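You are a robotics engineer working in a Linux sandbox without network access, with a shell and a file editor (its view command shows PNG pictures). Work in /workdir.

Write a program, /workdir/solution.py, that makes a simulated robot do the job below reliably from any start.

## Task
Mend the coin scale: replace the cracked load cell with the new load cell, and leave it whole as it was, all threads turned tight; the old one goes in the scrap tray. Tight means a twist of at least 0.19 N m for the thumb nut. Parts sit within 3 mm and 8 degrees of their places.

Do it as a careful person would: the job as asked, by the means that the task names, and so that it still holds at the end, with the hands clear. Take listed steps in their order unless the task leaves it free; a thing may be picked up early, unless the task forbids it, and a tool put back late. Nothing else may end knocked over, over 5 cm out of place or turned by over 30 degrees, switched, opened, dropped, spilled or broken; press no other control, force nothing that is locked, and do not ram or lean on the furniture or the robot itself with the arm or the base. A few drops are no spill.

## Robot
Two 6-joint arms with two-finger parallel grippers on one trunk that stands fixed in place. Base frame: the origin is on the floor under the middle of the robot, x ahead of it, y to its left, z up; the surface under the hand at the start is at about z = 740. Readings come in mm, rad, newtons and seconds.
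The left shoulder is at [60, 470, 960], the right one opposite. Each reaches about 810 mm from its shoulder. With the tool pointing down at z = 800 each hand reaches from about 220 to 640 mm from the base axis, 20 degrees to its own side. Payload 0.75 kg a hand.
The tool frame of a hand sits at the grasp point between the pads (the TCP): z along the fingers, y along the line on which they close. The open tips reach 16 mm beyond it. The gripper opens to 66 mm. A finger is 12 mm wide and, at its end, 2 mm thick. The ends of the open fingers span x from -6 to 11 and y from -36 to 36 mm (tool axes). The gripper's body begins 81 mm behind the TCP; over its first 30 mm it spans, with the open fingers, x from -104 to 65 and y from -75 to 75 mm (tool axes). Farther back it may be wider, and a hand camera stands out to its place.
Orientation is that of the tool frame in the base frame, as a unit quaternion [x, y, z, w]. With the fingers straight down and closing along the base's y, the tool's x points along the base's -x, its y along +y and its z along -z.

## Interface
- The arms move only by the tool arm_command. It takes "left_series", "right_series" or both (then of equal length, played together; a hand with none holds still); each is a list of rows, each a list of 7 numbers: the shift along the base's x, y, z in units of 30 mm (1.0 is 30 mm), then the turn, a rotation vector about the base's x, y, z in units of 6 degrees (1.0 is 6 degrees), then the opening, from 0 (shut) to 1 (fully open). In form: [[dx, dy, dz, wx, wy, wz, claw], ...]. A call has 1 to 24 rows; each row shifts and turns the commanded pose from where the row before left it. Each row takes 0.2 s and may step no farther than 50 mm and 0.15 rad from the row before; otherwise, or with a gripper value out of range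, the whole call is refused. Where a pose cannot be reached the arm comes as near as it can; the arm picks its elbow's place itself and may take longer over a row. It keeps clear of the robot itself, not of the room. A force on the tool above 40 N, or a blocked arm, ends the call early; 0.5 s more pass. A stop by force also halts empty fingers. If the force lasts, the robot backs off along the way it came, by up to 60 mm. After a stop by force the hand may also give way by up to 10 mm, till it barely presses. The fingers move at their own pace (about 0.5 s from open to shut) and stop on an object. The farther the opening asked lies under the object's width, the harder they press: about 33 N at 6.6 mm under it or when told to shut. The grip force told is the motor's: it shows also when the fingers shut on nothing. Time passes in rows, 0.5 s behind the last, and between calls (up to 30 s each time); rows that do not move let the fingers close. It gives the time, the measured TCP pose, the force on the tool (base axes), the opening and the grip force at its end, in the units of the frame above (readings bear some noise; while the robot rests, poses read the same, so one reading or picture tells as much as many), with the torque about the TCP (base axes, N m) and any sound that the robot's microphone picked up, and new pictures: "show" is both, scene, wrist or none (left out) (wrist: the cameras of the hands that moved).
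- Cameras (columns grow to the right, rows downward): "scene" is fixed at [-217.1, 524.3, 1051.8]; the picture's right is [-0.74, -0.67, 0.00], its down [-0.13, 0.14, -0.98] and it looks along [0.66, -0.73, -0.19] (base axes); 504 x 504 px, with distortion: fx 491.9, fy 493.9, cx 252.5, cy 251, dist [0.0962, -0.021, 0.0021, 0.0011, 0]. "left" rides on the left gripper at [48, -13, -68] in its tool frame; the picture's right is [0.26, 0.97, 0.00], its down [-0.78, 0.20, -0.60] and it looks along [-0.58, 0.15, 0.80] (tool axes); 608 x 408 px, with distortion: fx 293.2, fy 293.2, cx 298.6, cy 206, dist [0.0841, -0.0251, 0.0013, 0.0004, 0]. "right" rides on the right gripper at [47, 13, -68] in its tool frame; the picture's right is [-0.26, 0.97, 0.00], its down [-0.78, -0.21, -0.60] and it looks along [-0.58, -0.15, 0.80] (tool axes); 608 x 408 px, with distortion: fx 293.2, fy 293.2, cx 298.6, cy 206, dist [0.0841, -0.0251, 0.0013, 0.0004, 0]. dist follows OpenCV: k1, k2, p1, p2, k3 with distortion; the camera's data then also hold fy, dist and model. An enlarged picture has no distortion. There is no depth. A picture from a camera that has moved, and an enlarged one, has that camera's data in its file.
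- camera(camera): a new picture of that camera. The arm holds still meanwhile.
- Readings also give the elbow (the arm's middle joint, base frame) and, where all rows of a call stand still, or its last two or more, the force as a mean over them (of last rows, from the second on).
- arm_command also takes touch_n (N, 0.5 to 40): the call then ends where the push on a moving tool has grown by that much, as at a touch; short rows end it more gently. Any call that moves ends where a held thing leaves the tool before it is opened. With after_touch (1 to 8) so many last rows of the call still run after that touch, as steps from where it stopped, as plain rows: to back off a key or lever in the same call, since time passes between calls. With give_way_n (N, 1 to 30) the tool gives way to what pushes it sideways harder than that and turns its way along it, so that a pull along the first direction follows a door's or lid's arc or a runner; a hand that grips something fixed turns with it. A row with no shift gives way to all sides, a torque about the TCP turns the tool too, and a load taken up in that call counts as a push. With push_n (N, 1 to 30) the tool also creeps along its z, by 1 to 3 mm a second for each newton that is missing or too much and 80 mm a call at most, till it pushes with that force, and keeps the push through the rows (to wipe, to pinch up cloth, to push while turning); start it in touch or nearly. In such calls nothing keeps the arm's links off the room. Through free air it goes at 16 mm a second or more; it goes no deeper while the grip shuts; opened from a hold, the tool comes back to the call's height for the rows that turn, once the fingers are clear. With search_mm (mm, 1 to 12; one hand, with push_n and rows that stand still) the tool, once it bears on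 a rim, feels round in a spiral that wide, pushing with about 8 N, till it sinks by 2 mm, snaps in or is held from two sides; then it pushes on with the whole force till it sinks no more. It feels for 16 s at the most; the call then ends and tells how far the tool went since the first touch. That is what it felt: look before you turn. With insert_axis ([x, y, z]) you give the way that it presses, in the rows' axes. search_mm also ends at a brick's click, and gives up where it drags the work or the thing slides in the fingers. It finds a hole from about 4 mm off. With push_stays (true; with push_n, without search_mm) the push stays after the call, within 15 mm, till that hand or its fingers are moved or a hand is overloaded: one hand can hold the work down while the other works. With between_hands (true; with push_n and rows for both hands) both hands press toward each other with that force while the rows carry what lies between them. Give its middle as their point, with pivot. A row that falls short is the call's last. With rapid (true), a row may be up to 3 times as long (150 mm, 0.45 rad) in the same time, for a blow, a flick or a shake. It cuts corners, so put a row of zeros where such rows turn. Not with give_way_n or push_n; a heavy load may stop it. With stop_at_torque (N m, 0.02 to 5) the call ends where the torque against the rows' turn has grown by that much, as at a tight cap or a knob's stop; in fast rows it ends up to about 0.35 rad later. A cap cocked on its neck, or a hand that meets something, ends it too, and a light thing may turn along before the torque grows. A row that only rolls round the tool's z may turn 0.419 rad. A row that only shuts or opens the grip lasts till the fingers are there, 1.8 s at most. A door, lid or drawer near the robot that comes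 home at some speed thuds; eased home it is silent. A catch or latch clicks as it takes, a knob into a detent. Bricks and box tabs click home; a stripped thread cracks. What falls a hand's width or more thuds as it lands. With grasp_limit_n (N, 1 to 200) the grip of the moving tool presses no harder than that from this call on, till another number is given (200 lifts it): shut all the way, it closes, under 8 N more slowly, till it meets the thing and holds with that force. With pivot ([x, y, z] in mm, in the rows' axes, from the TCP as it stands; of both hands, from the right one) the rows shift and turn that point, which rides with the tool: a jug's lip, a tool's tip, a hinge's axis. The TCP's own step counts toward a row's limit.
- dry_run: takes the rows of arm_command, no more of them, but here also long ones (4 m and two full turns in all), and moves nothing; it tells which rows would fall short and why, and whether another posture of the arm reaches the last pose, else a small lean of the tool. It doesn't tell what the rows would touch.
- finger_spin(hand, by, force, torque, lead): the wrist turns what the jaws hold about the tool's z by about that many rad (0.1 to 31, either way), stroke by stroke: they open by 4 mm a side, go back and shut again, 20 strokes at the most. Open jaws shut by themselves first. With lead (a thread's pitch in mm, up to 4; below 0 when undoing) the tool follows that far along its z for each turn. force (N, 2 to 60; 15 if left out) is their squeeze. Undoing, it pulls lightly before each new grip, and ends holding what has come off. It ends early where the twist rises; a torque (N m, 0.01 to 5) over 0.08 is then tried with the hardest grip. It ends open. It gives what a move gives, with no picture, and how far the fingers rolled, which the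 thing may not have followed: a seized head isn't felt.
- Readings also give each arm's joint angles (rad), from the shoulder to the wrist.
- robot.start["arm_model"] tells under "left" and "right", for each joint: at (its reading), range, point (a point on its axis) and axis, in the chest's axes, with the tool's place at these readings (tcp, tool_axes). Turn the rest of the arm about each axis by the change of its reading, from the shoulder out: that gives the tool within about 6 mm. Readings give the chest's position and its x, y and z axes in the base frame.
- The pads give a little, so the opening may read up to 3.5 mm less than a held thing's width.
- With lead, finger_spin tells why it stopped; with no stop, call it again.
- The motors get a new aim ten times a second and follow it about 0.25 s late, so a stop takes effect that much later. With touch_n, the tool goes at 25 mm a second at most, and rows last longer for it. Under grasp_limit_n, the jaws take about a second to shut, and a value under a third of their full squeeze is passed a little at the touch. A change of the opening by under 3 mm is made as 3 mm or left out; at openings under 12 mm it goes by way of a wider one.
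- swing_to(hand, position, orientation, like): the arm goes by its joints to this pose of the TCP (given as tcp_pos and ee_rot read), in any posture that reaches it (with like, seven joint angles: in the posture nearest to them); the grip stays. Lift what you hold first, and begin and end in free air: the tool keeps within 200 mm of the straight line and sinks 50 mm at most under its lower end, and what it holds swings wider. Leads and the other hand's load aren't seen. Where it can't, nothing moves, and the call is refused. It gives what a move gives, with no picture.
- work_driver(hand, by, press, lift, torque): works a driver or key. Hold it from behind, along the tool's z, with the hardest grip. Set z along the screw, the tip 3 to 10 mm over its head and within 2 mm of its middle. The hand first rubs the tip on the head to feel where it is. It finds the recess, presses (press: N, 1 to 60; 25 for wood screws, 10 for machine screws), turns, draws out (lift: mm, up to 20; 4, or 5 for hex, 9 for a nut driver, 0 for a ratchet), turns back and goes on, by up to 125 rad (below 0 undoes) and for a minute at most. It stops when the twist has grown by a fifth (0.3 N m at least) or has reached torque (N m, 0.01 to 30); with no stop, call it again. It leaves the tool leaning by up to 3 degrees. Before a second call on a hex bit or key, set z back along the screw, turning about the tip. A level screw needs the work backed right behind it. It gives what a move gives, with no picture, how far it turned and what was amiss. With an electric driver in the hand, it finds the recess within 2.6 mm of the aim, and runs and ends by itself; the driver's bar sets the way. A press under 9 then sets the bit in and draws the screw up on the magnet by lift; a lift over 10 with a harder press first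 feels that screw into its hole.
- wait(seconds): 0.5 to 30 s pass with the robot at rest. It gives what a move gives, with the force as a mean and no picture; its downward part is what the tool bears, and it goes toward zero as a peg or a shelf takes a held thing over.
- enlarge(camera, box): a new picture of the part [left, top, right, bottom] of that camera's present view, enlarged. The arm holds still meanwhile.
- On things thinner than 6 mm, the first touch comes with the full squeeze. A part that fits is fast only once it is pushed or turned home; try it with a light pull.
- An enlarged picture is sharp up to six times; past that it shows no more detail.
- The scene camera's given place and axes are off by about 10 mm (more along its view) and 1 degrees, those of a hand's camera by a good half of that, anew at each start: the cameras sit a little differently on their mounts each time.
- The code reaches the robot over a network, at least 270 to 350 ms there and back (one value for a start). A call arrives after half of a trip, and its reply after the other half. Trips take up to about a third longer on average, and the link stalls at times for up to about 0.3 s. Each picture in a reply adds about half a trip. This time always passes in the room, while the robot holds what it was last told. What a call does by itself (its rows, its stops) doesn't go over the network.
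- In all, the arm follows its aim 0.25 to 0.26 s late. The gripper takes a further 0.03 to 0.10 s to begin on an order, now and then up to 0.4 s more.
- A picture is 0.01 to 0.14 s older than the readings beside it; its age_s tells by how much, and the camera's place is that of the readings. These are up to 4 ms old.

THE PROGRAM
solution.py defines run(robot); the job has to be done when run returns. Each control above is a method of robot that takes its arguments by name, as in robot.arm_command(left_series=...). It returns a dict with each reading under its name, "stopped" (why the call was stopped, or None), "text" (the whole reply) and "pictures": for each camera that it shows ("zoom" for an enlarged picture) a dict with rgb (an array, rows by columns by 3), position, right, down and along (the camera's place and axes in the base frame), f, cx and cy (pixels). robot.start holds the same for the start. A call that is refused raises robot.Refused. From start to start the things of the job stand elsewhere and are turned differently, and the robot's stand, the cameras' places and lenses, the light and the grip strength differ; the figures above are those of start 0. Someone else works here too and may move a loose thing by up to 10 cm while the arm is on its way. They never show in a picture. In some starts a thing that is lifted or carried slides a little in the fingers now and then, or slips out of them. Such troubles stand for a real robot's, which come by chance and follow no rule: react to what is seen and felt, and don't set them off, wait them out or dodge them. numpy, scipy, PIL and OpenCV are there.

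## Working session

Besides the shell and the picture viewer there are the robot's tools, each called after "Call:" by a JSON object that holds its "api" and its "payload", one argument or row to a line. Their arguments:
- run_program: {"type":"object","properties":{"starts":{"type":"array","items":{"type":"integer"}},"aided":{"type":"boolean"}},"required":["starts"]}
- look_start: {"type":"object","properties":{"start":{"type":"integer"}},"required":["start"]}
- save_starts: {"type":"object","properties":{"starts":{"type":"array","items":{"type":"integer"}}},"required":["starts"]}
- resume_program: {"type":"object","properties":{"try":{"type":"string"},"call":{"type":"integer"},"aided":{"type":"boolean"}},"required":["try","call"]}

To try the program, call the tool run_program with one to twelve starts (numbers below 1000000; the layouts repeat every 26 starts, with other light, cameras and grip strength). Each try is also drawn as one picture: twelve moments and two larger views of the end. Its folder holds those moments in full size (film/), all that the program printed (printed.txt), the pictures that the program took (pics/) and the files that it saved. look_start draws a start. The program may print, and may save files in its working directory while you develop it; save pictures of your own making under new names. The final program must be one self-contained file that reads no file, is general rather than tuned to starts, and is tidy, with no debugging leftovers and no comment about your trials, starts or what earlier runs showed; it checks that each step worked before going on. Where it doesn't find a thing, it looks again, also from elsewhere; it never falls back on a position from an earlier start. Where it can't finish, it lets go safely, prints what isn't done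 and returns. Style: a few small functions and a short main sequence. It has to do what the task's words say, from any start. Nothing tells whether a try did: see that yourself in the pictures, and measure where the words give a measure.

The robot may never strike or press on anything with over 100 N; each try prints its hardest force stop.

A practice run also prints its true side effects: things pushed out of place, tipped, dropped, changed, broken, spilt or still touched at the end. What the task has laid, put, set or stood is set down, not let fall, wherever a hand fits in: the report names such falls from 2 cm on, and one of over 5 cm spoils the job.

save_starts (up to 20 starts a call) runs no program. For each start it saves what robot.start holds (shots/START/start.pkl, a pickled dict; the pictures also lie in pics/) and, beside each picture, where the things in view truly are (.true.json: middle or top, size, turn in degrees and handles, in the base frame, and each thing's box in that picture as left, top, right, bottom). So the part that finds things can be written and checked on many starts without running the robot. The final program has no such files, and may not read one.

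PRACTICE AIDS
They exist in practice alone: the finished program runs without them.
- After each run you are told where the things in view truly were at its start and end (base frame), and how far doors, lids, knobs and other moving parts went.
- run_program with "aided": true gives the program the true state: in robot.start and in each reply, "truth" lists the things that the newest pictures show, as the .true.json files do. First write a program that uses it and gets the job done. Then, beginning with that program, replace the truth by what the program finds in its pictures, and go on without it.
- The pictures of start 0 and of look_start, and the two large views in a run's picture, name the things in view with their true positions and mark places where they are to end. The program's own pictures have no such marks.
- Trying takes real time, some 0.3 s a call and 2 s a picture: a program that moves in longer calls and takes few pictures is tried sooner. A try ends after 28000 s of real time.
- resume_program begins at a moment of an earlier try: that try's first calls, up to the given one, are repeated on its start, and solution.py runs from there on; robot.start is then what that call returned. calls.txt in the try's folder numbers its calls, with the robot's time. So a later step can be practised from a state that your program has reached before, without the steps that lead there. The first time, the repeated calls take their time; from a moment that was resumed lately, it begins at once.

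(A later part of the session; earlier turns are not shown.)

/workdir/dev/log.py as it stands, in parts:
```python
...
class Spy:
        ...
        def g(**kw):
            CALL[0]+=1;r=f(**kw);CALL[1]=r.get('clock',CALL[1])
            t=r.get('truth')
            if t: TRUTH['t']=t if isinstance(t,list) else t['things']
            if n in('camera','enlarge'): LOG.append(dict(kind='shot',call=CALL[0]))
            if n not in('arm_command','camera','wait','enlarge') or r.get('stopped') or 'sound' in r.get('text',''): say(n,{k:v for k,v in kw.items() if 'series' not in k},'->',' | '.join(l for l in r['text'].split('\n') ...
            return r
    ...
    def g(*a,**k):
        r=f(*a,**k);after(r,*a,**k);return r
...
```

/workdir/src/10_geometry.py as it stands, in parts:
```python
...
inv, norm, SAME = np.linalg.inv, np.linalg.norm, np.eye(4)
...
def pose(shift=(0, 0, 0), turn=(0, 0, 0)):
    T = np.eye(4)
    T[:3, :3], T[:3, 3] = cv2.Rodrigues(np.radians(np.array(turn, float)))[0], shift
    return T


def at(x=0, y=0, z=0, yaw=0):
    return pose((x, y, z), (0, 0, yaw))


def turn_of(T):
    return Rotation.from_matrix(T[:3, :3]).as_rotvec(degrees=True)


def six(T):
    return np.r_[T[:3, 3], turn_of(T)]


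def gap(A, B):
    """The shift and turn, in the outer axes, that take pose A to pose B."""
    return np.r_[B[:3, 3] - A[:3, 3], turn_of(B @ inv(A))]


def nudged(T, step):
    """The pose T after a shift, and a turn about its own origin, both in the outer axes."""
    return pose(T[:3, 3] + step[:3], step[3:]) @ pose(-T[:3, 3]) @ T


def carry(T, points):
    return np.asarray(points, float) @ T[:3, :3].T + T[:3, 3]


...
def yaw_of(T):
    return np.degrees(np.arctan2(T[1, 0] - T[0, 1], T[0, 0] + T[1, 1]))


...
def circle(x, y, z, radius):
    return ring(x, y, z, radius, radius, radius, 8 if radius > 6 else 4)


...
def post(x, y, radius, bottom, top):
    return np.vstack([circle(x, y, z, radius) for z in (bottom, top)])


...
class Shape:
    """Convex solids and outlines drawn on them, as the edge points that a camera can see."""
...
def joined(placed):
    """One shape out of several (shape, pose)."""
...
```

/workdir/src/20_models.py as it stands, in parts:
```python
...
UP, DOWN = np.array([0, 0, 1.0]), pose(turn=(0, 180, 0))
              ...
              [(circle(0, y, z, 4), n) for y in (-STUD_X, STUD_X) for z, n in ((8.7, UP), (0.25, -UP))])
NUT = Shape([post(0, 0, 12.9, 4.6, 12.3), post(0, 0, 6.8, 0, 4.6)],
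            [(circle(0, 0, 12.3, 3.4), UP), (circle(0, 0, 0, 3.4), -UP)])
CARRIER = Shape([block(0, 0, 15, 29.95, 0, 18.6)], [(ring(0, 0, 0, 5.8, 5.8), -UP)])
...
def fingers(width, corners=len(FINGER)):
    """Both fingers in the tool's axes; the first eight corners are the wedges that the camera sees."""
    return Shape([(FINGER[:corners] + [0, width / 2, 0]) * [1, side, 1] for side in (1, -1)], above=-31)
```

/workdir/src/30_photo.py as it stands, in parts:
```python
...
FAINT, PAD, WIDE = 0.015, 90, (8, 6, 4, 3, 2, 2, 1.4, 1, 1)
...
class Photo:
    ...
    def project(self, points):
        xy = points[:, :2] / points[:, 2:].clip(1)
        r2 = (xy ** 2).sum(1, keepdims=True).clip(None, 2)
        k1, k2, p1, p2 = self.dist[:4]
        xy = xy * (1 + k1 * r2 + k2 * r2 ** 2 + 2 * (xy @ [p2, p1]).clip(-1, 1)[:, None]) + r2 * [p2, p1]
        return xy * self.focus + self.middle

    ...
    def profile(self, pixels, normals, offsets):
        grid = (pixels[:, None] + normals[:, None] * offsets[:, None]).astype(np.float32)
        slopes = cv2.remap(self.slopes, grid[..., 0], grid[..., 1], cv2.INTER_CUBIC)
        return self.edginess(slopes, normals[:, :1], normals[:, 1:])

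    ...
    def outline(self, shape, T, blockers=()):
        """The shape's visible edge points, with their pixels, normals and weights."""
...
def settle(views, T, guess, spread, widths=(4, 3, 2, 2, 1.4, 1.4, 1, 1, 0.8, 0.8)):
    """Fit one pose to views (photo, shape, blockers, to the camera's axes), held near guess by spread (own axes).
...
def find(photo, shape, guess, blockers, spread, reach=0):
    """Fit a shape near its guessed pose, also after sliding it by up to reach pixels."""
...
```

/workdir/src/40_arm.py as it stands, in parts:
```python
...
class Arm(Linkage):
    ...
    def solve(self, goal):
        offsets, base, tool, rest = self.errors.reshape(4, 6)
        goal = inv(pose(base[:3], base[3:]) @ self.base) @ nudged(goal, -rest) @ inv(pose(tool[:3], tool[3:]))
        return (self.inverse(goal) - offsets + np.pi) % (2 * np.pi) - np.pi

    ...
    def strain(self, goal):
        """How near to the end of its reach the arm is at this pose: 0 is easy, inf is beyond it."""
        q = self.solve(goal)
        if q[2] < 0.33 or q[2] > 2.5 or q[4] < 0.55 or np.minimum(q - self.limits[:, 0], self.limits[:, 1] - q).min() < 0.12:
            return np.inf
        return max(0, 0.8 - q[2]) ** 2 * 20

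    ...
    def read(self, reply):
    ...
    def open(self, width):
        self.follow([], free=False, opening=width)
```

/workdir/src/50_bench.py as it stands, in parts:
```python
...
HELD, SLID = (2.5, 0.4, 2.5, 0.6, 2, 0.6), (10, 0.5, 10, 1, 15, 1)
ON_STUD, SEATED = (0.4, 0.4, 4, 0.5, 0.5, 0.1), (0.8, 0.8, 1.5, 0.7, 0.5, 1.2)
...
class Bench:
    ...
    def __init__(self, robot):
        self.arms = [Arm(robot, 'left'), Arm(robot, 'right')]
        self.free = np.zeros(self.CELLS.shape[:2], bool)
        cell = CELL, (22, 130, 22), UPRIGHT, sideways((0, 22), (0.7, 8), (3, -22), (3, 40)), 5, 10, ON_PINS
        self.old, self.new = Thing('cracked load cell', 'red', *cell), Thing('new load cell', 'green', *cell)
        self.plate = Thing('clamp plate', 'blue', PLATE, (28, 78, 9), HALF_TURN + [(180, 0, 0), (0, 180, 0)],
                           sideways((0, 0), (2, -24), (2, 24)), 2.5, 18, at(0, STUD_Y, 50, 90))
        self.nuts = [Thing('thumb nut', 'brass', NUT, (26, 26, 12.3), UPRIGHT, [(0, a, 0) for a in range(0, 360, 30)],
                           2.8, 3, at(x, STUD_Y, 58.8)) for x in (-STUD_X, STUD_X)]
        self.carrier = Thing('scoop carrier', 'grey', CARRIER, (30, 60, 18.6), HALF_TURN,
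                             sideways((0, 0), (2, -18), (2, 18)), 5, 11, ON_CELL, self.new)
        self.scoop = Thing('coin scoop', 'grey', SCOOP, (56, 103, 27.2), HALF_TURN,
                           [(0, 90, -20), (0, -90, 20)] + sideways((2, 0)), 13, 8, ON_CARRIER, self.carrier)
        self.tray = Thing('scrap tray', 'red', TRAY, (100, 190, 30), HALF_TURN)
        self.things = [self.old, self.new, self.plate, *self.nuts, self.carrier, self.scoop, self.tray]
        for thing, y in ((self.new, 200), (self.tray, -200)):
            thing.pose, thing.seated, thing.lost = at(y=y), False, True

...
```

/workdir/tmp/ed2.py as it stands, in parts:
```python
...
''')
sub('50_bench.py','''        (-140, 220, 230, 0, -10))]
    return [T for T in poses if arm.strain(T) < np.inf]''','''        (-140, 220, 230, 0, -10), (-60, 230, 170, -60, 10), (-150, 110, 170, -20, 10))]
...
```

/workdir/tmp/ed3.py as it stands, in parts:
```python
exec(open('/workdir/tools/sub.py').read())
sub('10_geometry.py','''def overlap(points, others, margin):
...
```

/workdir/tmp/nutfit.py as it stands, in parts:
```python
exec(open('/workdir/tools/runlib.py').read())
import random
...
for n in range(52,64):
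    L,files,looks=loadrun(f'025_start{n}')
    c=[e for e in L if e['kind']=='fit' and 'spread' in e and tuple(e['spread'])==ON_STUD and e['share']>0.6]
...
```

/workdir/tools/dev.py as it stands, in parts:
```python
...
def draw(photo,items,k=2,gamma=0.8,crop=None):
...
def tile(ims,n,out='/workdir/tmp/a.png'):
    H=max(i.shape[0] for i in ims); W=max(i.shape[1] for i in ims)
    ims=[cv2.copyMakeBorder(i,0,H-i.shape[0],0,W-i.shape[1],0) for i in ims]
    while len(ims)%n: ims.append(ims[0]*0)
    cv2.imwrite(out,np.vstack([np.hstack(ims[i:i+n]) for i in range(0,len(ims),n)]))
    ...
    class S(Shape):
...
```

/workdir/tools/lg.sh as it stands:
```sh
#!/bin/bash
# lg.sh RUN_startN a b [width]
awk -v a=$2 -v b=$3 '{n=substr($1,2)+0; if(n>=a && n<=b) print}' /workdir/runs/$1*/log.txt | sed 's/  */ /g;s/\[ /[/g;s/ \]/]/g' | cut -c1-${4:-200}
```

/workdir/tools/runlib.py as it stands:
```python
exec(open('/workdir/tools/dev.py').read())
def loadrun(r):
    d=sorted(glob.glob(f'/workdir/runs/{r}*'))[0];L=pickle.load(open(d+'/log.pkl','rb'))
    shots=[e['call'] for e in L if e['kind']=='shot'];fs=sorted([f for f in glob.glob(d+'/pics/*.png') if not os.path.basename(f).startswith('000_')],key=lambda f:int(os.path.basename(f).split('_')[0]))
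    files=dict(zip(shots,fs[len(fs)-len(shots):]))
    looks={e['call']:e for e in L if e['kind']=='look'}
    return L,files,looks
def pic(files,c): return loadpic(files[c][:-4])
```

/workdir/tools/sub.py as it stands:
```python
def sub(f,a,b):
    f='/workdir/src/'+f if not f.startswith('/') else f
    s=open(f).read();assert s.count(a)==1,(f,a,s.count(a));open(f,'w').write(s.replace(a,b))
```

View /workdir/tmp/a.png

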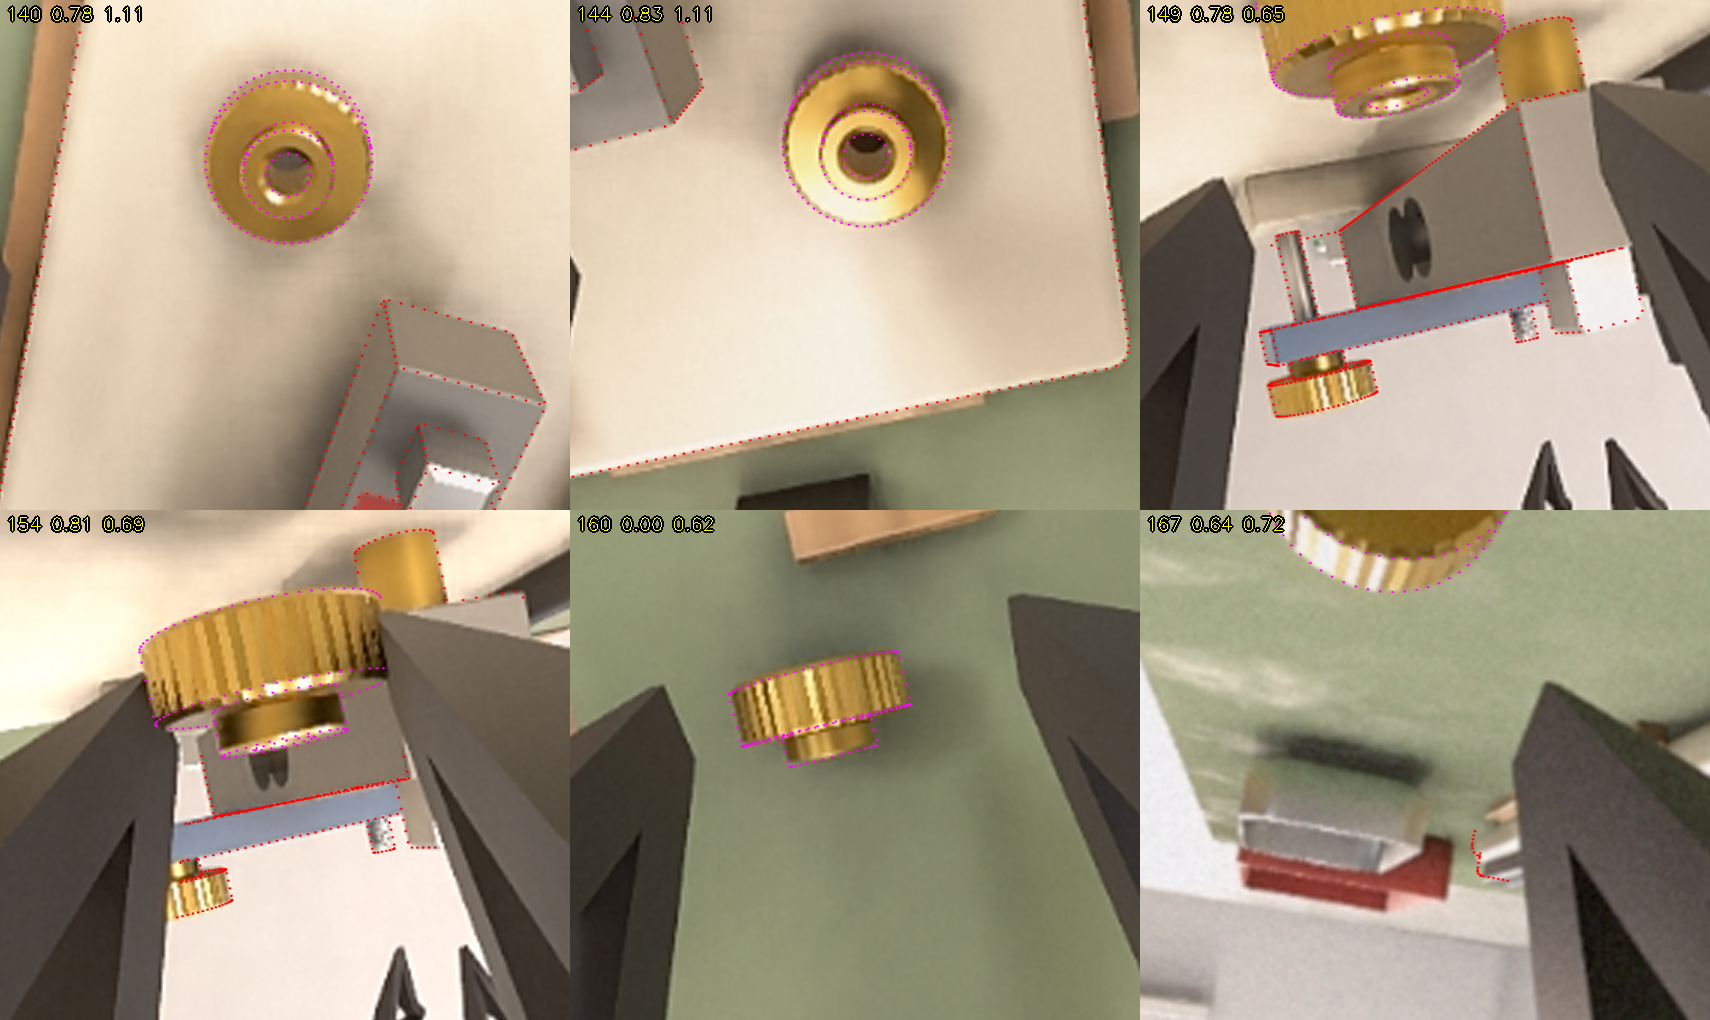

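```bash
cd /workdir && export OMP_NUM_THREADS=1; cat > tmp/nutfit2.py <<'E'
exec(open('/workdir/tools/runlib.py').read())
import random
random.seed(1)
D=[]
for n in range(52,64):
    L,files,looks=loadrun(f'025_start{n}')
    c=[e for e in L if e['kind']=='fit' and 'spread' in e and tuple(e['spread'])==ON_STUD and e['share']>0.6]
    for e in random.sample(c,4):
        lk=looks[e['call']];ph=pic(files,e['call']);V=lk['view']
        T=e['T']@at(z=-6.15)
        P=inv(V)@T;P=at(np.sign(P[0,3])*28,72,P[2,3])
        D.append([ph,V@P,[(fingers(round(lk['width'])),lk['mount'],1.0)],V@P,np.array((0.4,0.4,4,.6,.6,0.1)),1])
L,files,looks=loadrun('025_start54')
cs=sorted(looks)
for c in (140,142,144,147,149,154,160,165,171):
    nx=looks[cs[cs.index(c)+1]] if c>144 else looks[147];lk=looks[c];n,P,h,s=nx['things'][3]
    T=lk['mount']@P if h else lk['view']@P
    if c==160: T=lk['view']@P
    D.append([pic(files,c),T,[(fingers(round(lk['width'])),lk['mount'],1.0)],T,np.array((3,3,3,5,5,0.1)),4])
names='R rt zc zb rb zw rw rc z0'.split()
def model(p):
    R,rt,zc,zb,rb,zw,rw,rc,z0=p
    return Shape([np.vstack([post(0,0,R,zb,zc),circle(0,0,12.3,rt),circle(0,0,zw,rw)]),post(0,0,rc,z0,zw)],[(circle(0,0,12.3,rb),UP),(circle(0,0,z0,3.4),-UP)])
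def derivs(pts,p):
    R,rt,zc,zb,rb,zw,rw,rc,z0=p;r=norm(pts[:,:2],axis=1);rad=np.c_[pts[:,:2]/r[:,None],0*r];up=np.tile(UP,(len(r),1));z=pts[:,2]
    at_=lambda v:abs(z-v)<.005;top=at_(12.3);m=lambda d,k:d*k[:,None]
    return [m(rad,(r>10)&(z>zb-.01)&(z<zc+.01)),m(rad,top&(r>10)),m(up,at_(zc)),m(up,at_(zb)&(r>10)),m(rad,top&(r<5)),m(up,at_(zw)),m(rad,at_(zw)&(r>10)),m(rad,(r>5)&(r<9)),m(up,at_(z0))]
p=np.array([12.92,12.12,11.0,4.4,3.41,3.7,12.2,6.8,-0.3]);p0=p.copy()
for it in range(12):
    sh=model(p);A=np.eye(9)*10.;b=10*(p0-p);S=[]
    for d in D:
        ph,T,bl,G,spread,wt=d
        T,share,_=settle([(ph,sh,bl,SAME)],T,G,spread,(3,2,1.4,1,.8,.8) if it<2 else (1,.8,.8));d[1]=T;S.append(share)
        pts,px,nr,w=ph.outline(sh,T,bl);width=0.9
        off=np.arange(-4,4.1,.5);e=ph.profile(px,nr,off);be,h,af=e[:,:-2],e[:,1:-1],e[:,2:]
        wh=off[1:-1]+.25*(af-be)/(2*h-be-af).clip(1e-6);lk=((h>be)&(h>=af))*h**2/(h**2+FAINT**2)*np.exp(-.5*(wh/width).clip(-9,9)**2);tot=lk.sum(1);miss=(lk*wh.clip(-99,99)).sum(1)/(tot+1e-9);W=wt*w*tot/(tot+.1)
        J=np.column_stack([((ph.project(carry(T@pose(s[:3],s[3:]),pts))-px)*nr).sum(1)*100 for s in .01*np.eye(6)]+[((ph.project(carry(T,pts+.01*dv))-px)*nr).sum(1)*100 for dv in derivs(pts,p)])
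        H=J.T@(J*W[:,None]);g=J.T@(W*miss);H[:6,:6]+=np.diag(1/spread**2);g[:6]+=six(inv(T)@G)/spread**2
        K=H[6:,:6]@inv(H[:6,:6]);A+=H[6:,6:]-K@H[:6,6:];b+=g[6:]-K@g[:6]
    p=p+np.linalg.solve(A,b)*1.2;p[3]=max(p[3],p[5]+.1);p[6]=min(p[6],p[0]-.1);print(it,p.round(2),np.mean(S[:48]).round(3),np.round(S[48:],2),flush=True)
print(names,np.sqrt(np.diag(inv(A))).round(2))
ims=[]
for d in D[-7:]+D[:40:20]:
    c=d[0].project(carry(d[1],[(0,0,6)]))[0].astype(int).clip(55,350);ims.append(draw(d[0],[(sh,d[1],d[2])],5,crop=(c[0]-55,c[1]-50,c[0]+55,c[1]+50)))
tile(ims,3)
E
timeout 550 python3 tmp/nutfit2.py
```

```text
0 [12.95 12.12 10.75  4.01  3.39  3.21 12.4   6.89 -0.87] 0.762 [0.7  0.7  0.72 0.64 0.22 0.72 0.66 0.65 0.79]
1 [12.87 12.11 10.84  3.85  3.39  3.29 12.49  6.92 -0.87] 0.773 [0.72 0.7  0.72 0.67 0.22 0.73 0.7  0.65 0.79]
2 [12.87 12.11 10.85  3.83  3.39  3.31 12.54  6.94 -0.91] 0.774 [0.74 0.72 0.73 0.66 0.24 0.74 0.69 0.65 0.79]
3 [12.87 12.12 10.83  3.85  3.39  3.32 12.56  6.92 -0.91] 0.773 [0.74 0.72 0.74 0.66 0.25 0.74 0.7  0.64 0.78]
4 [12.86 12.12 10.84  3.84  3.39  3.33 12.57  6.9  -0.92] 0.773 [0.74 0.72 0.74 0.66 0.27 0.74 0.68 0.65 0.78]
5 [12.86 12.12 10.84  3.84  3.39  3.34 12.58  6.89 -0.91] 0.773 [0.74 0.72 0.75 0.66 0.28 0.74 0.7  0.66 0.79]
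6 [12.86 12.12 10.83  3.84  3.39  3.34 12.58  6.89 -0.89] 0.773 [0.74 0.72 0.75 0.66 0.28 0.74 0.67 0.66 0.78]
7 [12.86 12.12 10.83  3.84  3.39  3.34 12.58  6.88 -0.88] 0.773 [0.74 0.72 0.74 0.66 0.29 0.74 0.7  0.66 0.78]
8 [12.86 12.12 10.84  3.84  3.39  3.35 12.59  6.89 -0.88] 0.773 [0.74 0.72 0.74 0.66 0.29 0.74 0.68 0.66 0.79]
9 [12.86 12.12 10.83  3.84  3.39  3.34 12.59  6.88 -0.88] 0.773 [0.74 0.72 0.74 0.66 0.29 0.74 0.69 0.66 0.78]
10 [12.86 12.12 10.83  3.84  3.39  3.34 12.59  6.89 -0.88] 0.773 [0.74 0.72 0.74 0.66 0.29 0.74 0.68 0.66 0.79]
11 [12.86 12.12 10.83  3.84  3.39  3.34 12.59  6.88 -0.88] 0.773 [0.74 0.72 0.74 0.66 0.29 0.74 0.7  0.66 0.79]
['R', 'rt', 'zc', 'zb', 'rb', 'zw', 'rw', 'rc', 'z0'] [0.02 0.02 0.06 0.05 0.01 0.03 0.02 0.02 0.04]
```

View /workdir/tmp/a.png

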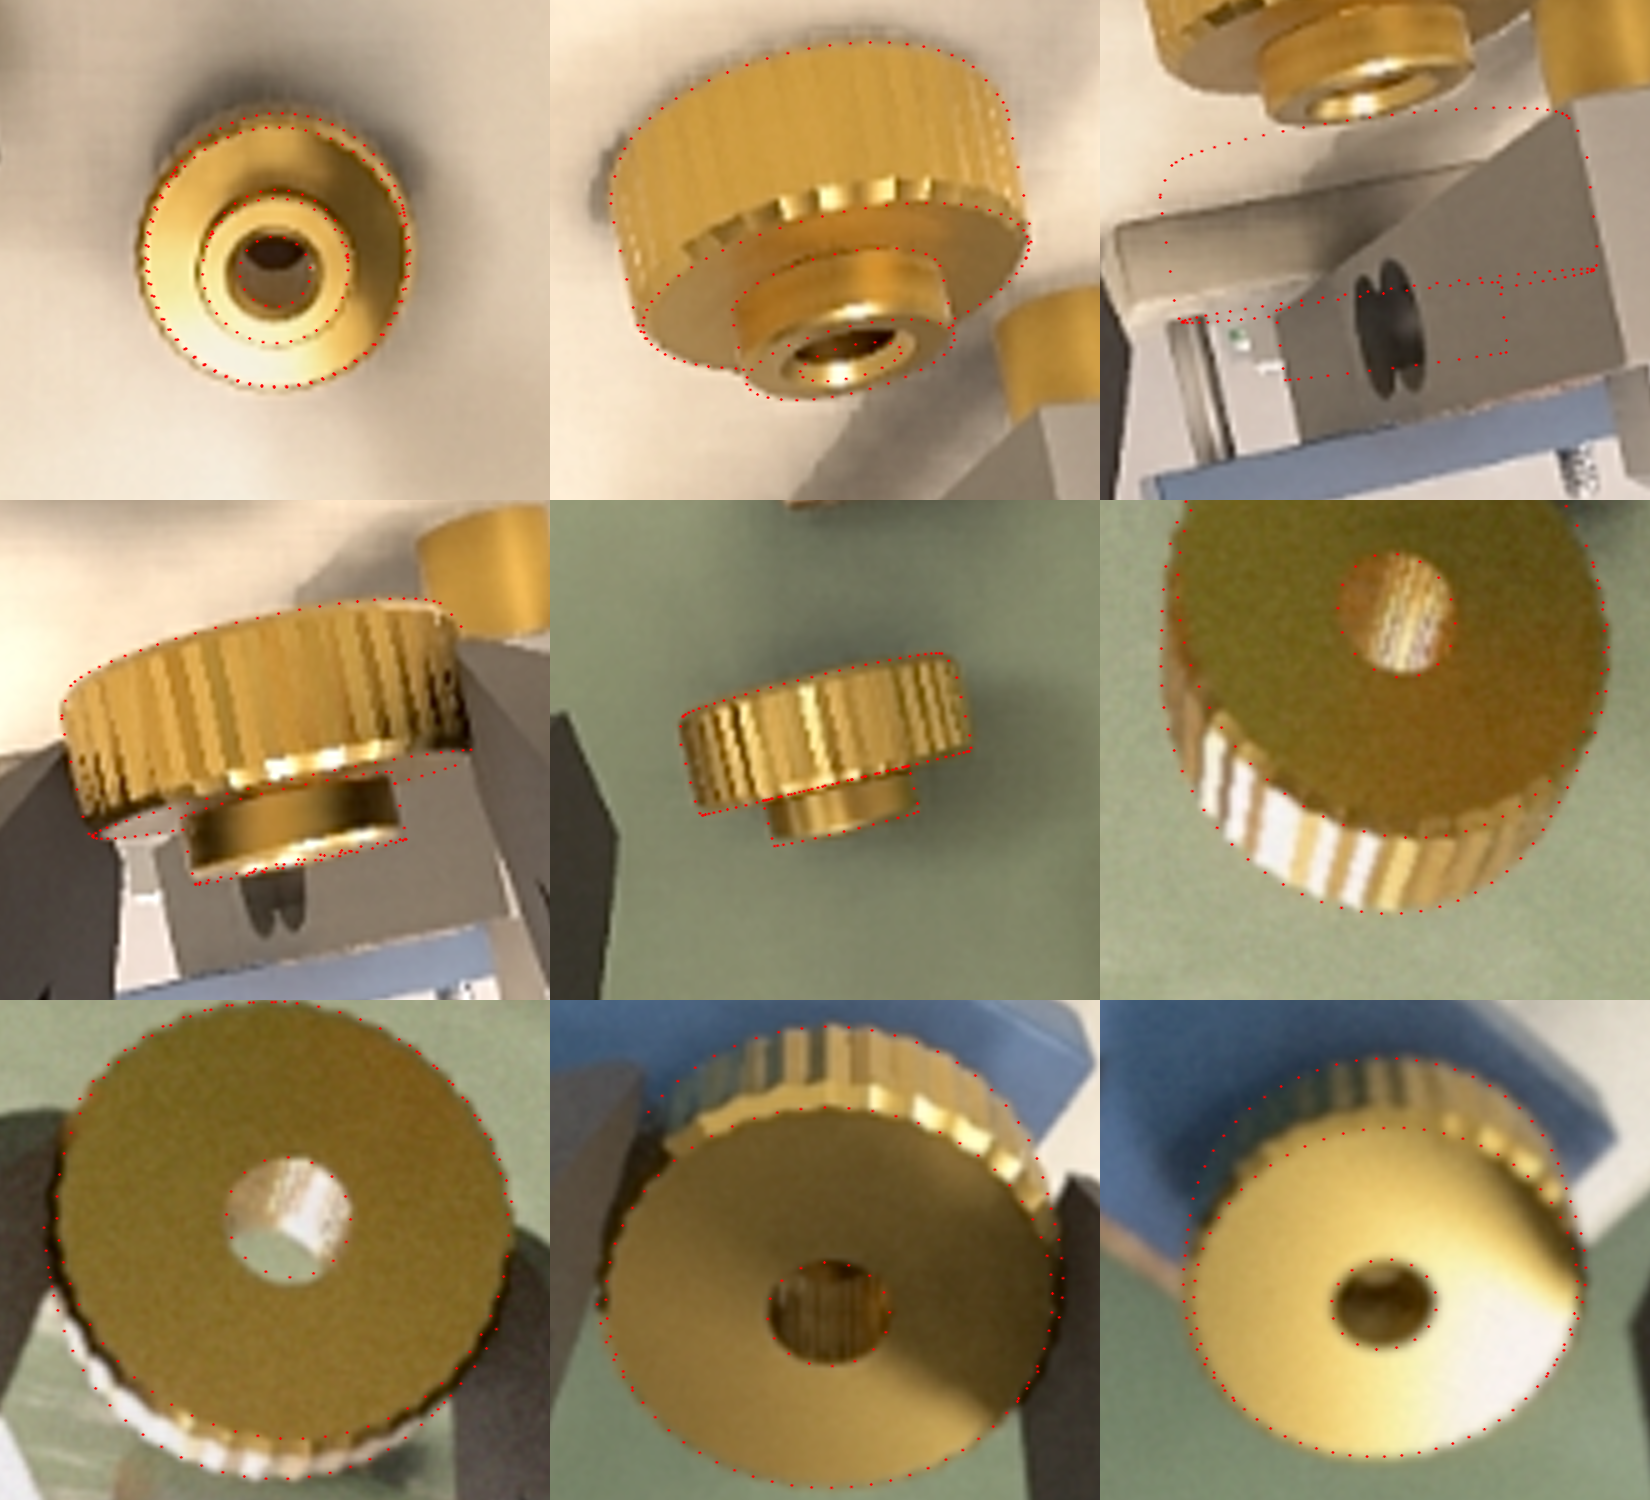

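```bash
cd /workdir && export OMP_NUM_THREADS=1; cat > tmp/ed4.py <<'E'
exec(open('/workdir/tools/sub.py').read())
sub('20_models.py','''NUT = Shape([post(0, 0, 12.9, 4.6, 12.3), post(0, 0, 6.8, 0, 4.6)],
            [(circle(0, 0, 12.3, 3.4), UP), (circle(0, 0, 0, 3.4), -UP)])''','''NUT = Shape([post(0, 0, 12.87, 5.4, 11.65), post(0, 0, 12.12, 4, 13), post(0, 0, 6.9, 0, 4)],
            [(circle(0, 0, 13, 3.4), UP), (circle(0, 0, 0, 4.4), -UP)])''')
sub('50_bench.py','(26, 26, 12.3)','(26, 26, 13)')
sub('40_arm.py','q[2] < 0.33','q[2] < 0.42')
E
python3 tmp/ed4.py; cat > tmp/nutchk.py <<'E'
exec(open('/workdir/tools/runlib.py').read())
import re
def s6(T): return np.r_[T[:3,3],turn_of(at(yaw=-yaw_of(T))@T)[:2],yaw_of(T)]
mid=at(z=6.5)
for n in map(int,sys.argv[1:]):
    L,files,looks=loadrun(f'025_start{n}');txt=open(f'/workdir/runs/025_start{n}/log.txt').read()
    overs={int(m[0]):m[1] for m in re.findall(r'\[(\d+) \d+s\] OVER thumb nut depth 3 (.*)',txt)}
    P=None;seat=[];print('==',n)
    for c in sorted(looks):
        lk=looks[c];h=[t for t in lk['things'][3:5] if t[2]]
        bl=[(fingers(round(lk['width'])),lk['mount'],1.0)]
        if not h:
            P=None;continue
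        ph=pic(files,c);first=P is None
        if first: P=h[0][1]
        T=P@mid;nrm=T[:3,:3].T@[0,1,0];nrm[2]=0;turn=np.cross(T[:3,:3]@nrm/norm(nrm),[0,1,0]);G=nudged(T,np.r_[0,-T[1,3],0,np.degrees(turn)])@inv(mid)
        F,share,_=find(ph,joined([(NUT,G)]),lk['mount'],bl,HELD,12);m=six(inv(lk['mount'])@F);P=inv(lk['mount'])@F@G
        W=inv(lk['view'])@lk['mount']@P
        if first or c in overs or abs(m[4])>1.2: print(c,'first' if first else '','%.2f'%share,'rot %.1f'%m[4],*([gap(at(np.sign(W[0,3])*28,72,64.8,yaw_of(W)),W)[:5].round(1),'was',overs[c].replace('  ',' ')] if c in overs else []))
E
timeout 560 python3 tmp/nutchk.py 52 53 54 61 | cut -c1-120
```

```text
== 52
102 first 0.74 rot 0.7
173 first 0.73 rot 2.5
286 first 0.76 rot 3.0
291  0.67 rot 0.0 [-0.4 -1.1  6.6 -0.4  2.6] was [ 0.61 -0.34 6.03 0.33 0.32 0.3 ]
293  0.69 rot 1.1 [-0.7 -1.1  0.8 -1.6  3.4] was [ 1.09 0.68 -0.91 0.56 0.42 0.42]
353 first 0.76 rot 2.0
361  0.69 rot 0.2 [-0.2 -0.   8.6  4.2  1. ] was [-0.22 -0.15 8.23 -0.19 -0.31 0.09]
363  0.74 rot 6.3 [ 1.6 -1.9  2.3 -1.8 -0.8] was [ 1.46 -2.1  2.39 -5.33 -1.38 0.03]
365  0.73 rot 0.4 [ 1.6 -2.   2.6 -2.  -0.9] was [ 1.54 -2.22 2.65 -5.49 -1.31 0.02]
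367  0.75 rot 0.4 [ 1.7 -2.   2.6 -2.1 -0.8] was [ 1.52 -2.25 2.72 -5.44 -1.02 0.07]
376  0.71 rot -0.0 [-0.2  0.1  5.3  3.5  0.4] was [-0.34 -0.14 5.38 0.04 0.1 -0.18]
378  0.74 rot 4.9 [ 1.2 -1.9  2.  -1.5 -0.9] was [ 1.24 -2.24 2.4 -4.56 -1.4 -0.31]
380  0.74 rot -0.2 [ 1.2 -1.8  2.1 -1.4 -0.9] was [ 1.19 -2.17 2.42 -4.71 -1.24 -0.17]
382  0.73 rot -0.0 [ 1.3 -1.9  2.2 -1.6 -1.1] was [ 1.28 -2.31 2.63 -4.7 -1.2 -0.18]
419 first 0.75 rot 1.5
424  0.74 rot 0.0 [ 0.4 -0.8  7.4  4.7  0.6] was [ 0.23 -0.84 6.62 0.31 -0.28 -0.01]
426  0.75 rot 7.0 [ 1.4 -1.6  2.5 -1.8 -0.9] was [ 0.74 -0.39 1.03 0.06 -0.21 -0.07]
== 53
103 first 0.73 rot 2.2
143 first 0.77 rot 1.3
313 first 0.79 rot 2.2
318  0.79 rot 0.2 [ 0.6 -0.   8.8  1.3  1.7] was [ 0.33 -0.09 8.05 -2.05 -0.69 0.41]
320  0.75 rot 4.9 [ 1.8 -1.1  2.2 -2.  -2. ] was [ 1.25 -1.02 1.53 -4.45 -2.61 0.47]
322  0.75 rot 0.3 [ 1.8 -1.1  2.2 -2.2 -2. ] was [ 1.45 -1.13 1.67 -5.17 -3.33 0.59]
324  0.76 rot 0.1 [ 1.8 -1.1  2.1 -2.1 -2. ] was [ 1.48 -1.16 1.68 -5.29 -3.43 0.5 ]
360 first 0.78 rot 2.4
374  0.76 rot 0.1 [ 1.4 -0.4  6.6 -1.1 -1.9] was [ 0.35 0.41 4.92 0.08 -0.72 0.23]
376  0.76 rot 0.5 [ 1.5 -0.7  1.9 -1.4 -2. ] was [ 0.44 0.17 0.21 -0.04 -0.83 0.13]
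421 first 0.77 rot 2.5
428  0.76 rot 0.0 [ 1.2 -1.5  8.6 -1.3 -1.2] was [ 0.24 -0.64 6.91 -0.05 -0.31 -0.17]
430  0.76 rot 0.5 [ 1.7 -1.3  2.7 -1.7 -1.6] was [ 0.54 -0.28 0.69 -0.13 -0.49 -0.07]
== 54
130 first 0.76 rot 2.3
154 first 0.63 rot 5.3
157  0.52 rot 1.9
171 first 0.79 rot -1.4
174  0.78 rot 2.0
201 first 0.75 rot 2.1
299 first 0.68 rot 1.5
452 first 0.73 rot 2.1
457  0.68 rot -0.1 [ 0.3  1.7  4.5  3.1 -0.9] was [-0.1 -0.25 5.83 0.16 -0.34 0.14]
459  0.71 rot 0.3 [ 2.8  3.1  4.2  3.4 -1.5] was [ 2.28 0.81 5.64 0.34 -0.84 0.04]
461  0.70 rot -0.2 [ 3.7  2.   4.   3.2 -1.4] was [ 3.12 -0.83 5.72 -0.39 -0.78 0.27]
463  0.70 rot 0.5 [ 3.7  2.   4.   3.  -1.2] was [ 3.23 -0.71 5.68 -0.27 -0.82 0.23]
474  0.68 rot 0.2 [ 0.2  1.6  4.   3.  -0.1] was [-0.11 -0.2  5.22 0.12 0.36 0.17]
476  0.67 rot 2.0 [ 1.7  2.8  3.7  1.3 -0.1] was [ 1.47 1.02 4.97 -1.05 -0.09 0.29]
478  0.66 rot 2.0 [ 3.2  3.5  3.4 -0.5 -0.2] was [ 2.93 1.17 4.93 -2.95 0.22 0.35]
480  0.65 rot -0.2 [ 0.  -1.2  0.6 -1.2  0.1] was [-0.28 -2.99 1.96 -3.58 0.7  0.56]
492  0.68 rot 0.0 [ 0.4  2.   4.4  2.1 -1.1] was [-0.07 -0.15 5.73 -0.24 -0.12 0.2 ]
494  0.69 rot 0.1 [ 2.1  3.3  4.1  2.6 -1.5] was [ 1.53 0.79 5.63 0.24 -0.5  0.36]
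496  0.67 rot -0.1 [ 3.1  2.7  3.9  2.6 -1.4] was [ 2.53 0.07 5.44 0.16 -0.44 0.27]
498  0.64 rot 2.9 [-0.1 -0.9  0.5 -0.7 -0.4] was [-0.32 -3.97 2.39 -3.13 0.23 0.59]
517  0.65 rot 0.2 [ 0.3  3.8  5.6  2.7 -0.5] was [-0.26 0.54 7.31 0.14 0.47 -0.02]
519  0.66 rot 0.1 [ 0.8  4.5  4.3  3.3 -0.3] was [ 0.32 1.17 6.  0.57 0.45 -0.12]
521  0.67 rot 0.1 [ 2.2  3.5  4.1  2.9 -0.7] was [1.59 0.67 5.7 0.44 0.22 0.31]
523  0.64 rot 0.7 [-3.1  7.7  0.4  2.4  0.2] was [-3.68 4.43 2.11 0.12 1.04 0.36]
557 first 0.72 rot 2.1
562  0.69 rot 0.0 [ 0.6  2.4  5.3  3.2 -1.1] was [ 0.1  0.37 6.74 0.16 -0.06 0.26]
564  0.69 rot 0.4 [ 2.5  4.   4.6  3.4 -1.3] was [ 2.09 2.06 5.91 0.51 -0.61 0.45]
566  0.70 rot -0.0 [ 3.4  4.   4.6  3.3 -1.4] was [ 3.03 1.96 5.95 0.32 -0.68 0.33]
568  0.77 rot -10.9 [ 4.8  6.2  2.9 14.1 -1.3] was [ 4.79 5.91 3.23 11.05 -0.85 0.18]
577  0.71 rot 4.8
578  0.71 rot 0.2 [ 0.5  0.4  5.8 -1.8 -0.5] was [ 0.32 -0.72 6.9 -4.74 -0.09 -0.07]
580  0.70 rot 0.4 [ 2.1  2.1  4.3 -1.8 -0.8] was [ 1.91 1.17 5.26 -4.47 -0.43 -0.1 ]
582  0.69 rot 0.1 [ 3.5  3.4  4.3 -1.7 -1.1] was [ 3.26 2.5  5.25 -4.34 -0.67 -0.02]
584  0.69 rot 0.1 [ 4.7  2.5  4.8 -2.5 -1.2] was [ 4.35 1.46 5.89 -5.2 -0.42 -0.32]
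591  0.73 rot 0.1 [-0.1  0.3  8.3  2.3 -0. ] was [-0.13 0.08 8.79 0.2  0.36 0.17]
593  0.72 rot -0.0 [ 2.6  2.7  4.7  3.  -0.8] was [ 2.55 2.22 5.24 0.69 -0.52 0.02]
595  0.68 rot 0.1 [ 3.4  1.9  4.6  2.5 -1.1] was [ 3.27 1.38 5.24 0.2 -0.54 -0.09]
597  0.64 rot 3.6 [-0.2 -2.1  1.2 -1.9 -0. ] was [-0.35 -4.47 3.05 -5.31 0.12 0.3 ]
607  0.69 rot 0.2 [-0.3  3.4  5.1  3.3  0.3] was [-0.52 0.03 7.2 -0.41 0.33 0.19]
609  0.67 rot 0.3 [ 2.3  5.5  4.7  3.8 -0.5] was [ 2.09 3.3  6.11 0.62 -0.26 0.23]
611  0.68 rot -0.0 [ 3.7  7.2  1.2  3.8 -0.6] was [ 3.38 3.91 3.17 0.13 -0.31 -0.12]
613  0.72 rot -2.1 [ 0.4  8.1  1.2  5.2 -0.4] was [ 0.13 5.57 2.82 1.59 -0.37 0.6 ]
642 first 0.68 rot 2.1
654  0.70 rot -0.1 [ 0.4  1.8  5.9  3.  -0.4] was [ 0.14 -0.36 7.36 -0.12 0.08 -0.12]
656  0.69 rot 0.2 [ 2.1  3.1  4.4  3.4 -0.8] was [ 1.87 0.16 6.21 -0.25 -0.64 -0.18]
658  0.66 rot 0.1 [ 4.5  2.9  4.4  3.2 -1. ] was [ 4.13 0.69 5.85 0.39 -0.4 -0. ]
660  0.67 rot 4.0 [-0.  -1.6  0.8 -1.4  0.2] was [-0.07 -3.73 2.45 -3.73 0.79 0.49]
671  0.69 rot -0.0 [ 0.2  2.9  5.2  2.5 -0.7] was [-0.09 -0.26 7.03 -0.52 -0.11 -0.11]
673  0.67 rot 0.5 [ 1.7  4.4  4.6  2.7 -1.2] was [ 1.49 2.28 5.98 0.27 -0.34 0.15]
675  0.67 rot -0.1 [ 2.3  4.7  4.4  2.5 -1.2] was [ 1.97 1.59 6.24 -0.23 -0.32 -0.04]
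677  0.71 rot -5.3 [ 0.8  8.1  1.7  7.9 -1.2] was [ 0.27 5.52 3.11 4.64 -0.38 0.32]
690  0.69 rot 0.1 [ 0.1  1.8  5.6  2.6 -1.2] was [-0.23 0.16 6.76 0.08 -0.34 -0.18]
692  0.69 rot -0.0 [ 2.3  4.2  4.5  3.2 -1.8] was [ 1.94 2.61 5.7  0.65 -0.8 -0.33]
694  0.69 rot 0.1 [ 1.5  3.2  4.6  2.6 -1.5] was [ 1.12 1.65 5.74 0.25 -0.49 -0.09]
696  0.68 rot 0.6 [ 2.3  3.5  4.4  1.9 -1.3] was [ 1.92 2.02 5.53 -0.24 -0.75 -0.3 ]
710  0.68 rot 1.3
712  0.67 rot -0.0 [ 0.6  2.6  4.5  1.5 -0.3] was [ 0.44 -0.21 6.36 -1.74 -0.06 -0.15]
714  0.67 rot 0.4 [ 2.1  4.1  4.3  1.8 -0.7] was [ 1.88 0.97 6.28 -1.44 -0.57 -0.21]
716  0.67 rot 0.1 [ 4.1  6.5  2.2  1.6 -1.2] was [ 3.93 3.25 4.31 -1.78 -1.12 0. ]
718  0.74 rot -3.9 [ 3.2  7.4  1.7  4.9 -1.2] was [ 3.04 6.4  2.52 2.49 -0.57 -0.18]
== 61
104 first 0.78 rot 2.2
170 first 0.65 rot 1.7
257 first 0.73 rot 1.5
264  0.65 rot 0.1 [ 0.5  0.5  8.   1.4 -2.1] was [-0.3 -0.18 8.95 -0.11 0.1 -0.04]
266  0.70 rot 4.1 [-1.  -1.2  0.7 -0.9  1.2] was [-2.98 -2.65 2.53 -1.95 3.82 -0.27]
268  0.71 rot 0.2 [-0.9 -1.1  0.7 -0.7  1.2] was [-3.02 -2.63 2.56 -1.92 3.77 -0.33]
270  0.70 rot 0.3 [-0.9 -1.1  0.7 -0.5  1.1] was [-2.84 -2.56 2.44 -1.51 3.82 -0.06]
283  0.70 rot 0.1 [ 1.7  1.4  5.6  1.6 -2.5] was [ 0.06 -0.03 7.01 0.16 -0.23 -0.03]
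285  0.67 rot -0.1 [ 2.5  1.4  3.8  1.7 -2.9] was [ 1.15 0.15 5.05 0.4 -0.85 0.26]
287  0.70 rot 4.0 [ 0.1 -0.7  0.3 -0.2  0.8] was [ 0.21 -0.58 0.57 0.57 -0.09 -0.21]
378 first 0.74 rot 2.3
383  0.72 rot -0.1 [-0.2  0.   6.2  3.6  1.6] was [-0.48 0.14 5.67 0.46 -0.28 0.17]
385  0.74 rot 5.6 [ 1.7 -1.6  1.8 -1.4 -1.1] was [ 0.82 -0.62 0.71 -0.14 -0.14 0.1 ]
```

```bash
cd /workdir && tools/lg.sh 025_start56 531 543 165 | grep -v 'scale '; echo;  tools/lg.sh 025_start59 298 309 165 | grep -v 'scale '
```

```text
[531 1094s] move right 16 to [-26. 68.71 81.1] err [0.34 -0.32 2.85 -0.2 -0.42 0.23] bend 0.57 F [-7.8 -6.4 -1.3] M [-0.14 -0.14 -0.04] w 24.4 
[532 1094s] spot thumb nut held True share 0.60 n 102 moved [0.64 0.25 -0.85 -0.56 -0.22 0.22] at [-25.91 68.24 67.78 0.42 4.28 119.96]
[532 1094s] OVER thumb nut depth 3 [2.09 -3.76 2.98 -3.92 -1.78 -0.04]
[533 1096s] move right 3 to [-25.56 68.4 95.92] err [-0.24 -0.63 -10.76 -0.65 -0.13 0.12] bend 0.56 F [-1. 0.3 -15.9] M [0.23 -0.25 0.] w 24.4 
[534 1096s] spot thumb nut held True share 0.61 n 105 moved [0.69 0.34 -0.91 -0.35 0.07 0.09] at [-25.43 67.06 68.8 0.43 5.04 120.23]
[535 1098s] move right 5 to [-27.64 72.08 87.6] err [2.73 -4.3 -4.54 -0.6 -0.21 0.01] bend 0.60 F [-8.1 -9. -1.5] M [0. -0.27 -0.08] w 24.1 
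[536 1098s] spot thumb nut held True share 0.62 n 106 moved [-0.42 0.63 0.2 -0.68 3.76 0.34] at [-25.59 66.97 68.18 0.5 4.39 119.97]
[537 1101s] move right 5 to [-27.09 71.79 87.34] err [1.99 -4.35 -3.47 -0.45 -0.32 -0.44] bend 0.65 F [-7.3 -7.9 -2.1] M [-0.04 -0.17 -0.01] w 24.1 
[538 1103s] move right 5 to [-27.08 71.71 87.33] err [2.08 -4.19 -3.33 -0.71 0.13 0.18] bend 0.62 F [-10.3 -11.2 -1.6] M [0.1 -0.21 -0.04] w 24.1 
[539 1105s] move right 5 to [-27.08 71.7 87.32] err [2.04 -4.26 -3.38 -0.54 0.28 -0.42] bend 0.63 F [-9.5 -10.6 -1.7] M [0.01 -0.14 -0.09] w 24.1 
[540 1106s] move right 5 to [-27.08 71.69 87.32] err [1.93 -4.39 -3.2 -0.47 0.09 -0.57] bend 0.64 F [-5.4 -6.7 -4.8] M [-0.05 0.15 -0.06] w 24.1 
[540 1106s] TROUBLE the right hand cannot get to its place ['attempt', 'screw_on', 'put_on', 'insert', 'align', 'trim', '_tr1']
[541 1111s] arm_command {} -> right joints allow a turn about the tool's z of: [4.712, -1.222] | stops so far: 1 | stopped in row 17 (right hand): the arm was blocke
[541 1111s] move right 17 to [52.63 -152.53 45.56] err [-33.63 83.67 32.48 4.14 -0.66 7.76] bend 1.17 F [-1.8 -2.7 -1.7] M [0.04 -0.07 -0.14] w 24.1 stopped in row 1
[541 1111s] TROUBLE the right hand was stopped on its way ['attempt', 'park', 'set_down', 'hover', 'travel', 'check_move', '_tr1']
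[542 1114s] arm_command {} -> right joints allow a turn about the tool's z of: [4.712, -1.222] | stops so far: 2 | stopped in row 8 (right hand): the arm was blocked
[542 1114s] move right 8 to [52.63 -152.73 45.52] err [-33.25 83.57 32.14 4. -0.08 8.25] bend 1.16 F [0.5 -0.8 5.7] M [0.04 0.01 -0.01] w 24.1 stopped in row 8 (righ
[542 1114s] TROUBLE the right hand was stopped on its way ['attempt', 'park', 'set_down', 'hover', 'travel', 'check_move', '_tr1']
[543 1118s] arm_command {} -> right joints allow a turn about the tool's z of: [4.712, -1.222] | stops so far: 3 | stopped in row 8 (right hand): the arm was blocked
[543 1118s] move right 8 to [52.63 -152.74 45.52] err [-33.25 83.35 32.16 4.1 0.19 7.53] bend 1.16 F [0.2 -1.6 3.3] M [0.1 -0.02 0.05] w 23.8 stopped in row 8 (right
[543 1118s] TROUBLE the right hand was stopped on its way ['attempt', 'park', 'set_down', 'hover', 'travel', 'check_move', '_tr1']
[543 1118s] Traceback (most recent call last):
[543 1118s] cpu 99.526705259

[298 664s] spot thumb nut held True share 0.68 n 100 moved [0.42 -0.58 -0.6 0.98 0.18 -0.32] at [25.89 69.82 67.05 0.07 5.47 30.01]
[298 664s] OVER thumb nut depth 3 [-2.11 -2.18 2.25 -2.68 4.77 0.01]
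[299 667s] move left 3 to [24.69 69.79 98.06] err [-3.27 0.29 -9.27 -0.03 1.44 -0.02] bend 0.52 F [-1. 2.7 -14.2] M [-0.25 -0.16 0.06] w 24.6 
[300 667s] spot thumb nut held True share 0.66 n 100 moved [0.21 -0.49 0.5 0.85 -2.22 -0.29] at [22.66 70.6 70.03 0.9 4.49 29.89]
[301 670s] move left 5 to [25.34 71.05 90.43] err [-3.18 -0.75 -4.91 0.07 0.79 0.25] bend 0.56 F [-11. 11.6 -0.5] M [-0.32 -0.13 -0.03] w 24.6 
[302 670s] spot thumb nut held True share 0.65 n 103 moved [-1.22 -0.16 1.1 0.86 3.71 -0.31] at [26.59 70.85 66.16 0.55 4.4 29.81]
[303 672s] move left 5 to [23.74 70.15 90.87] err [-1.14 -0.9 -5.41 -0.09 0.54 0.03] bend 0.60 F [-6.9 8.8 -4.6] M [-0.36 0. -0.05] w 24.6 
[304 674s] move left 5 to [24.03 69.98 90.85] err [-1.7 -0.43 -5.24 -0.22 0.22 -0.42] bend 0.62 F [-5.5 5.8 -5.9] M [-0.09 0.03 0.01] w 24.6 
[305 676s] move left 5 to [24.03 69.99 90.85] err [-1.78 -0.45 -5.15 0.14 0.72 -0.26] bend 0.59 F [-6.6 8.3 -5.1] M [-0.38 -0.03 -0.08] w 24.6 
[306 678s] move left 5 to [24.09 69.95 90.84] err [-1.93 -0.44 -5.05 0.01 0.42 -0.29] bend 0.60 F [-6.1 7.9 -8.6] M [-0.16 -0.1 -0.13] w 24.6 
[306 678s] TROUBLE the left hand cannot get to its place ['attempt', 'screw_on', 'put_on', 'insert', 'align', 'trim', '_tr1']
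[307 682s] move left 14 to [-33.32 160.67 49.12] err [3.24 -29.75 35.68 -4.21 -3.74 -3.14] bend 1.54 F [6.7 -16.6 7.8] M [0.06 -0.04 0.02] w 24.4 
[308 682s] spot thumb nut held True share 0.66 n 105 moved [-1.73 -0.62 -0.35 -0.04 6.39 0.11] at [-25.27 129.1 66.82 -3.14 2.43 -3.17]
[308 682s] TROUBLE the place for the thumb nut is taken ['run', 'run', 'attempt', 'attempt', 'park', 'set_down', '_tr1']
[309 688s] arm_command {} -> left joints allow a turn about the tool's z of: [3.316, -2.618] | stopped in row 17 (left hand): the held thing left the tool; the comma
[309 688s] move left 49 to [1.62 263.45 47.81] err [-20.36 -96.5 35.2 19.6 -31.62 141.12] bend 1.38 F [1.1 -1.9 1.1] M [0.09 0.06 -0.02] w 0.0 stopped in row 17 (lef
[309 688s] TROUBLE the thumb nut is not in the fingers ['set_down', 'hover', 'travel', 'check_move', 'check_grip', 'lose', '_tr1']
```

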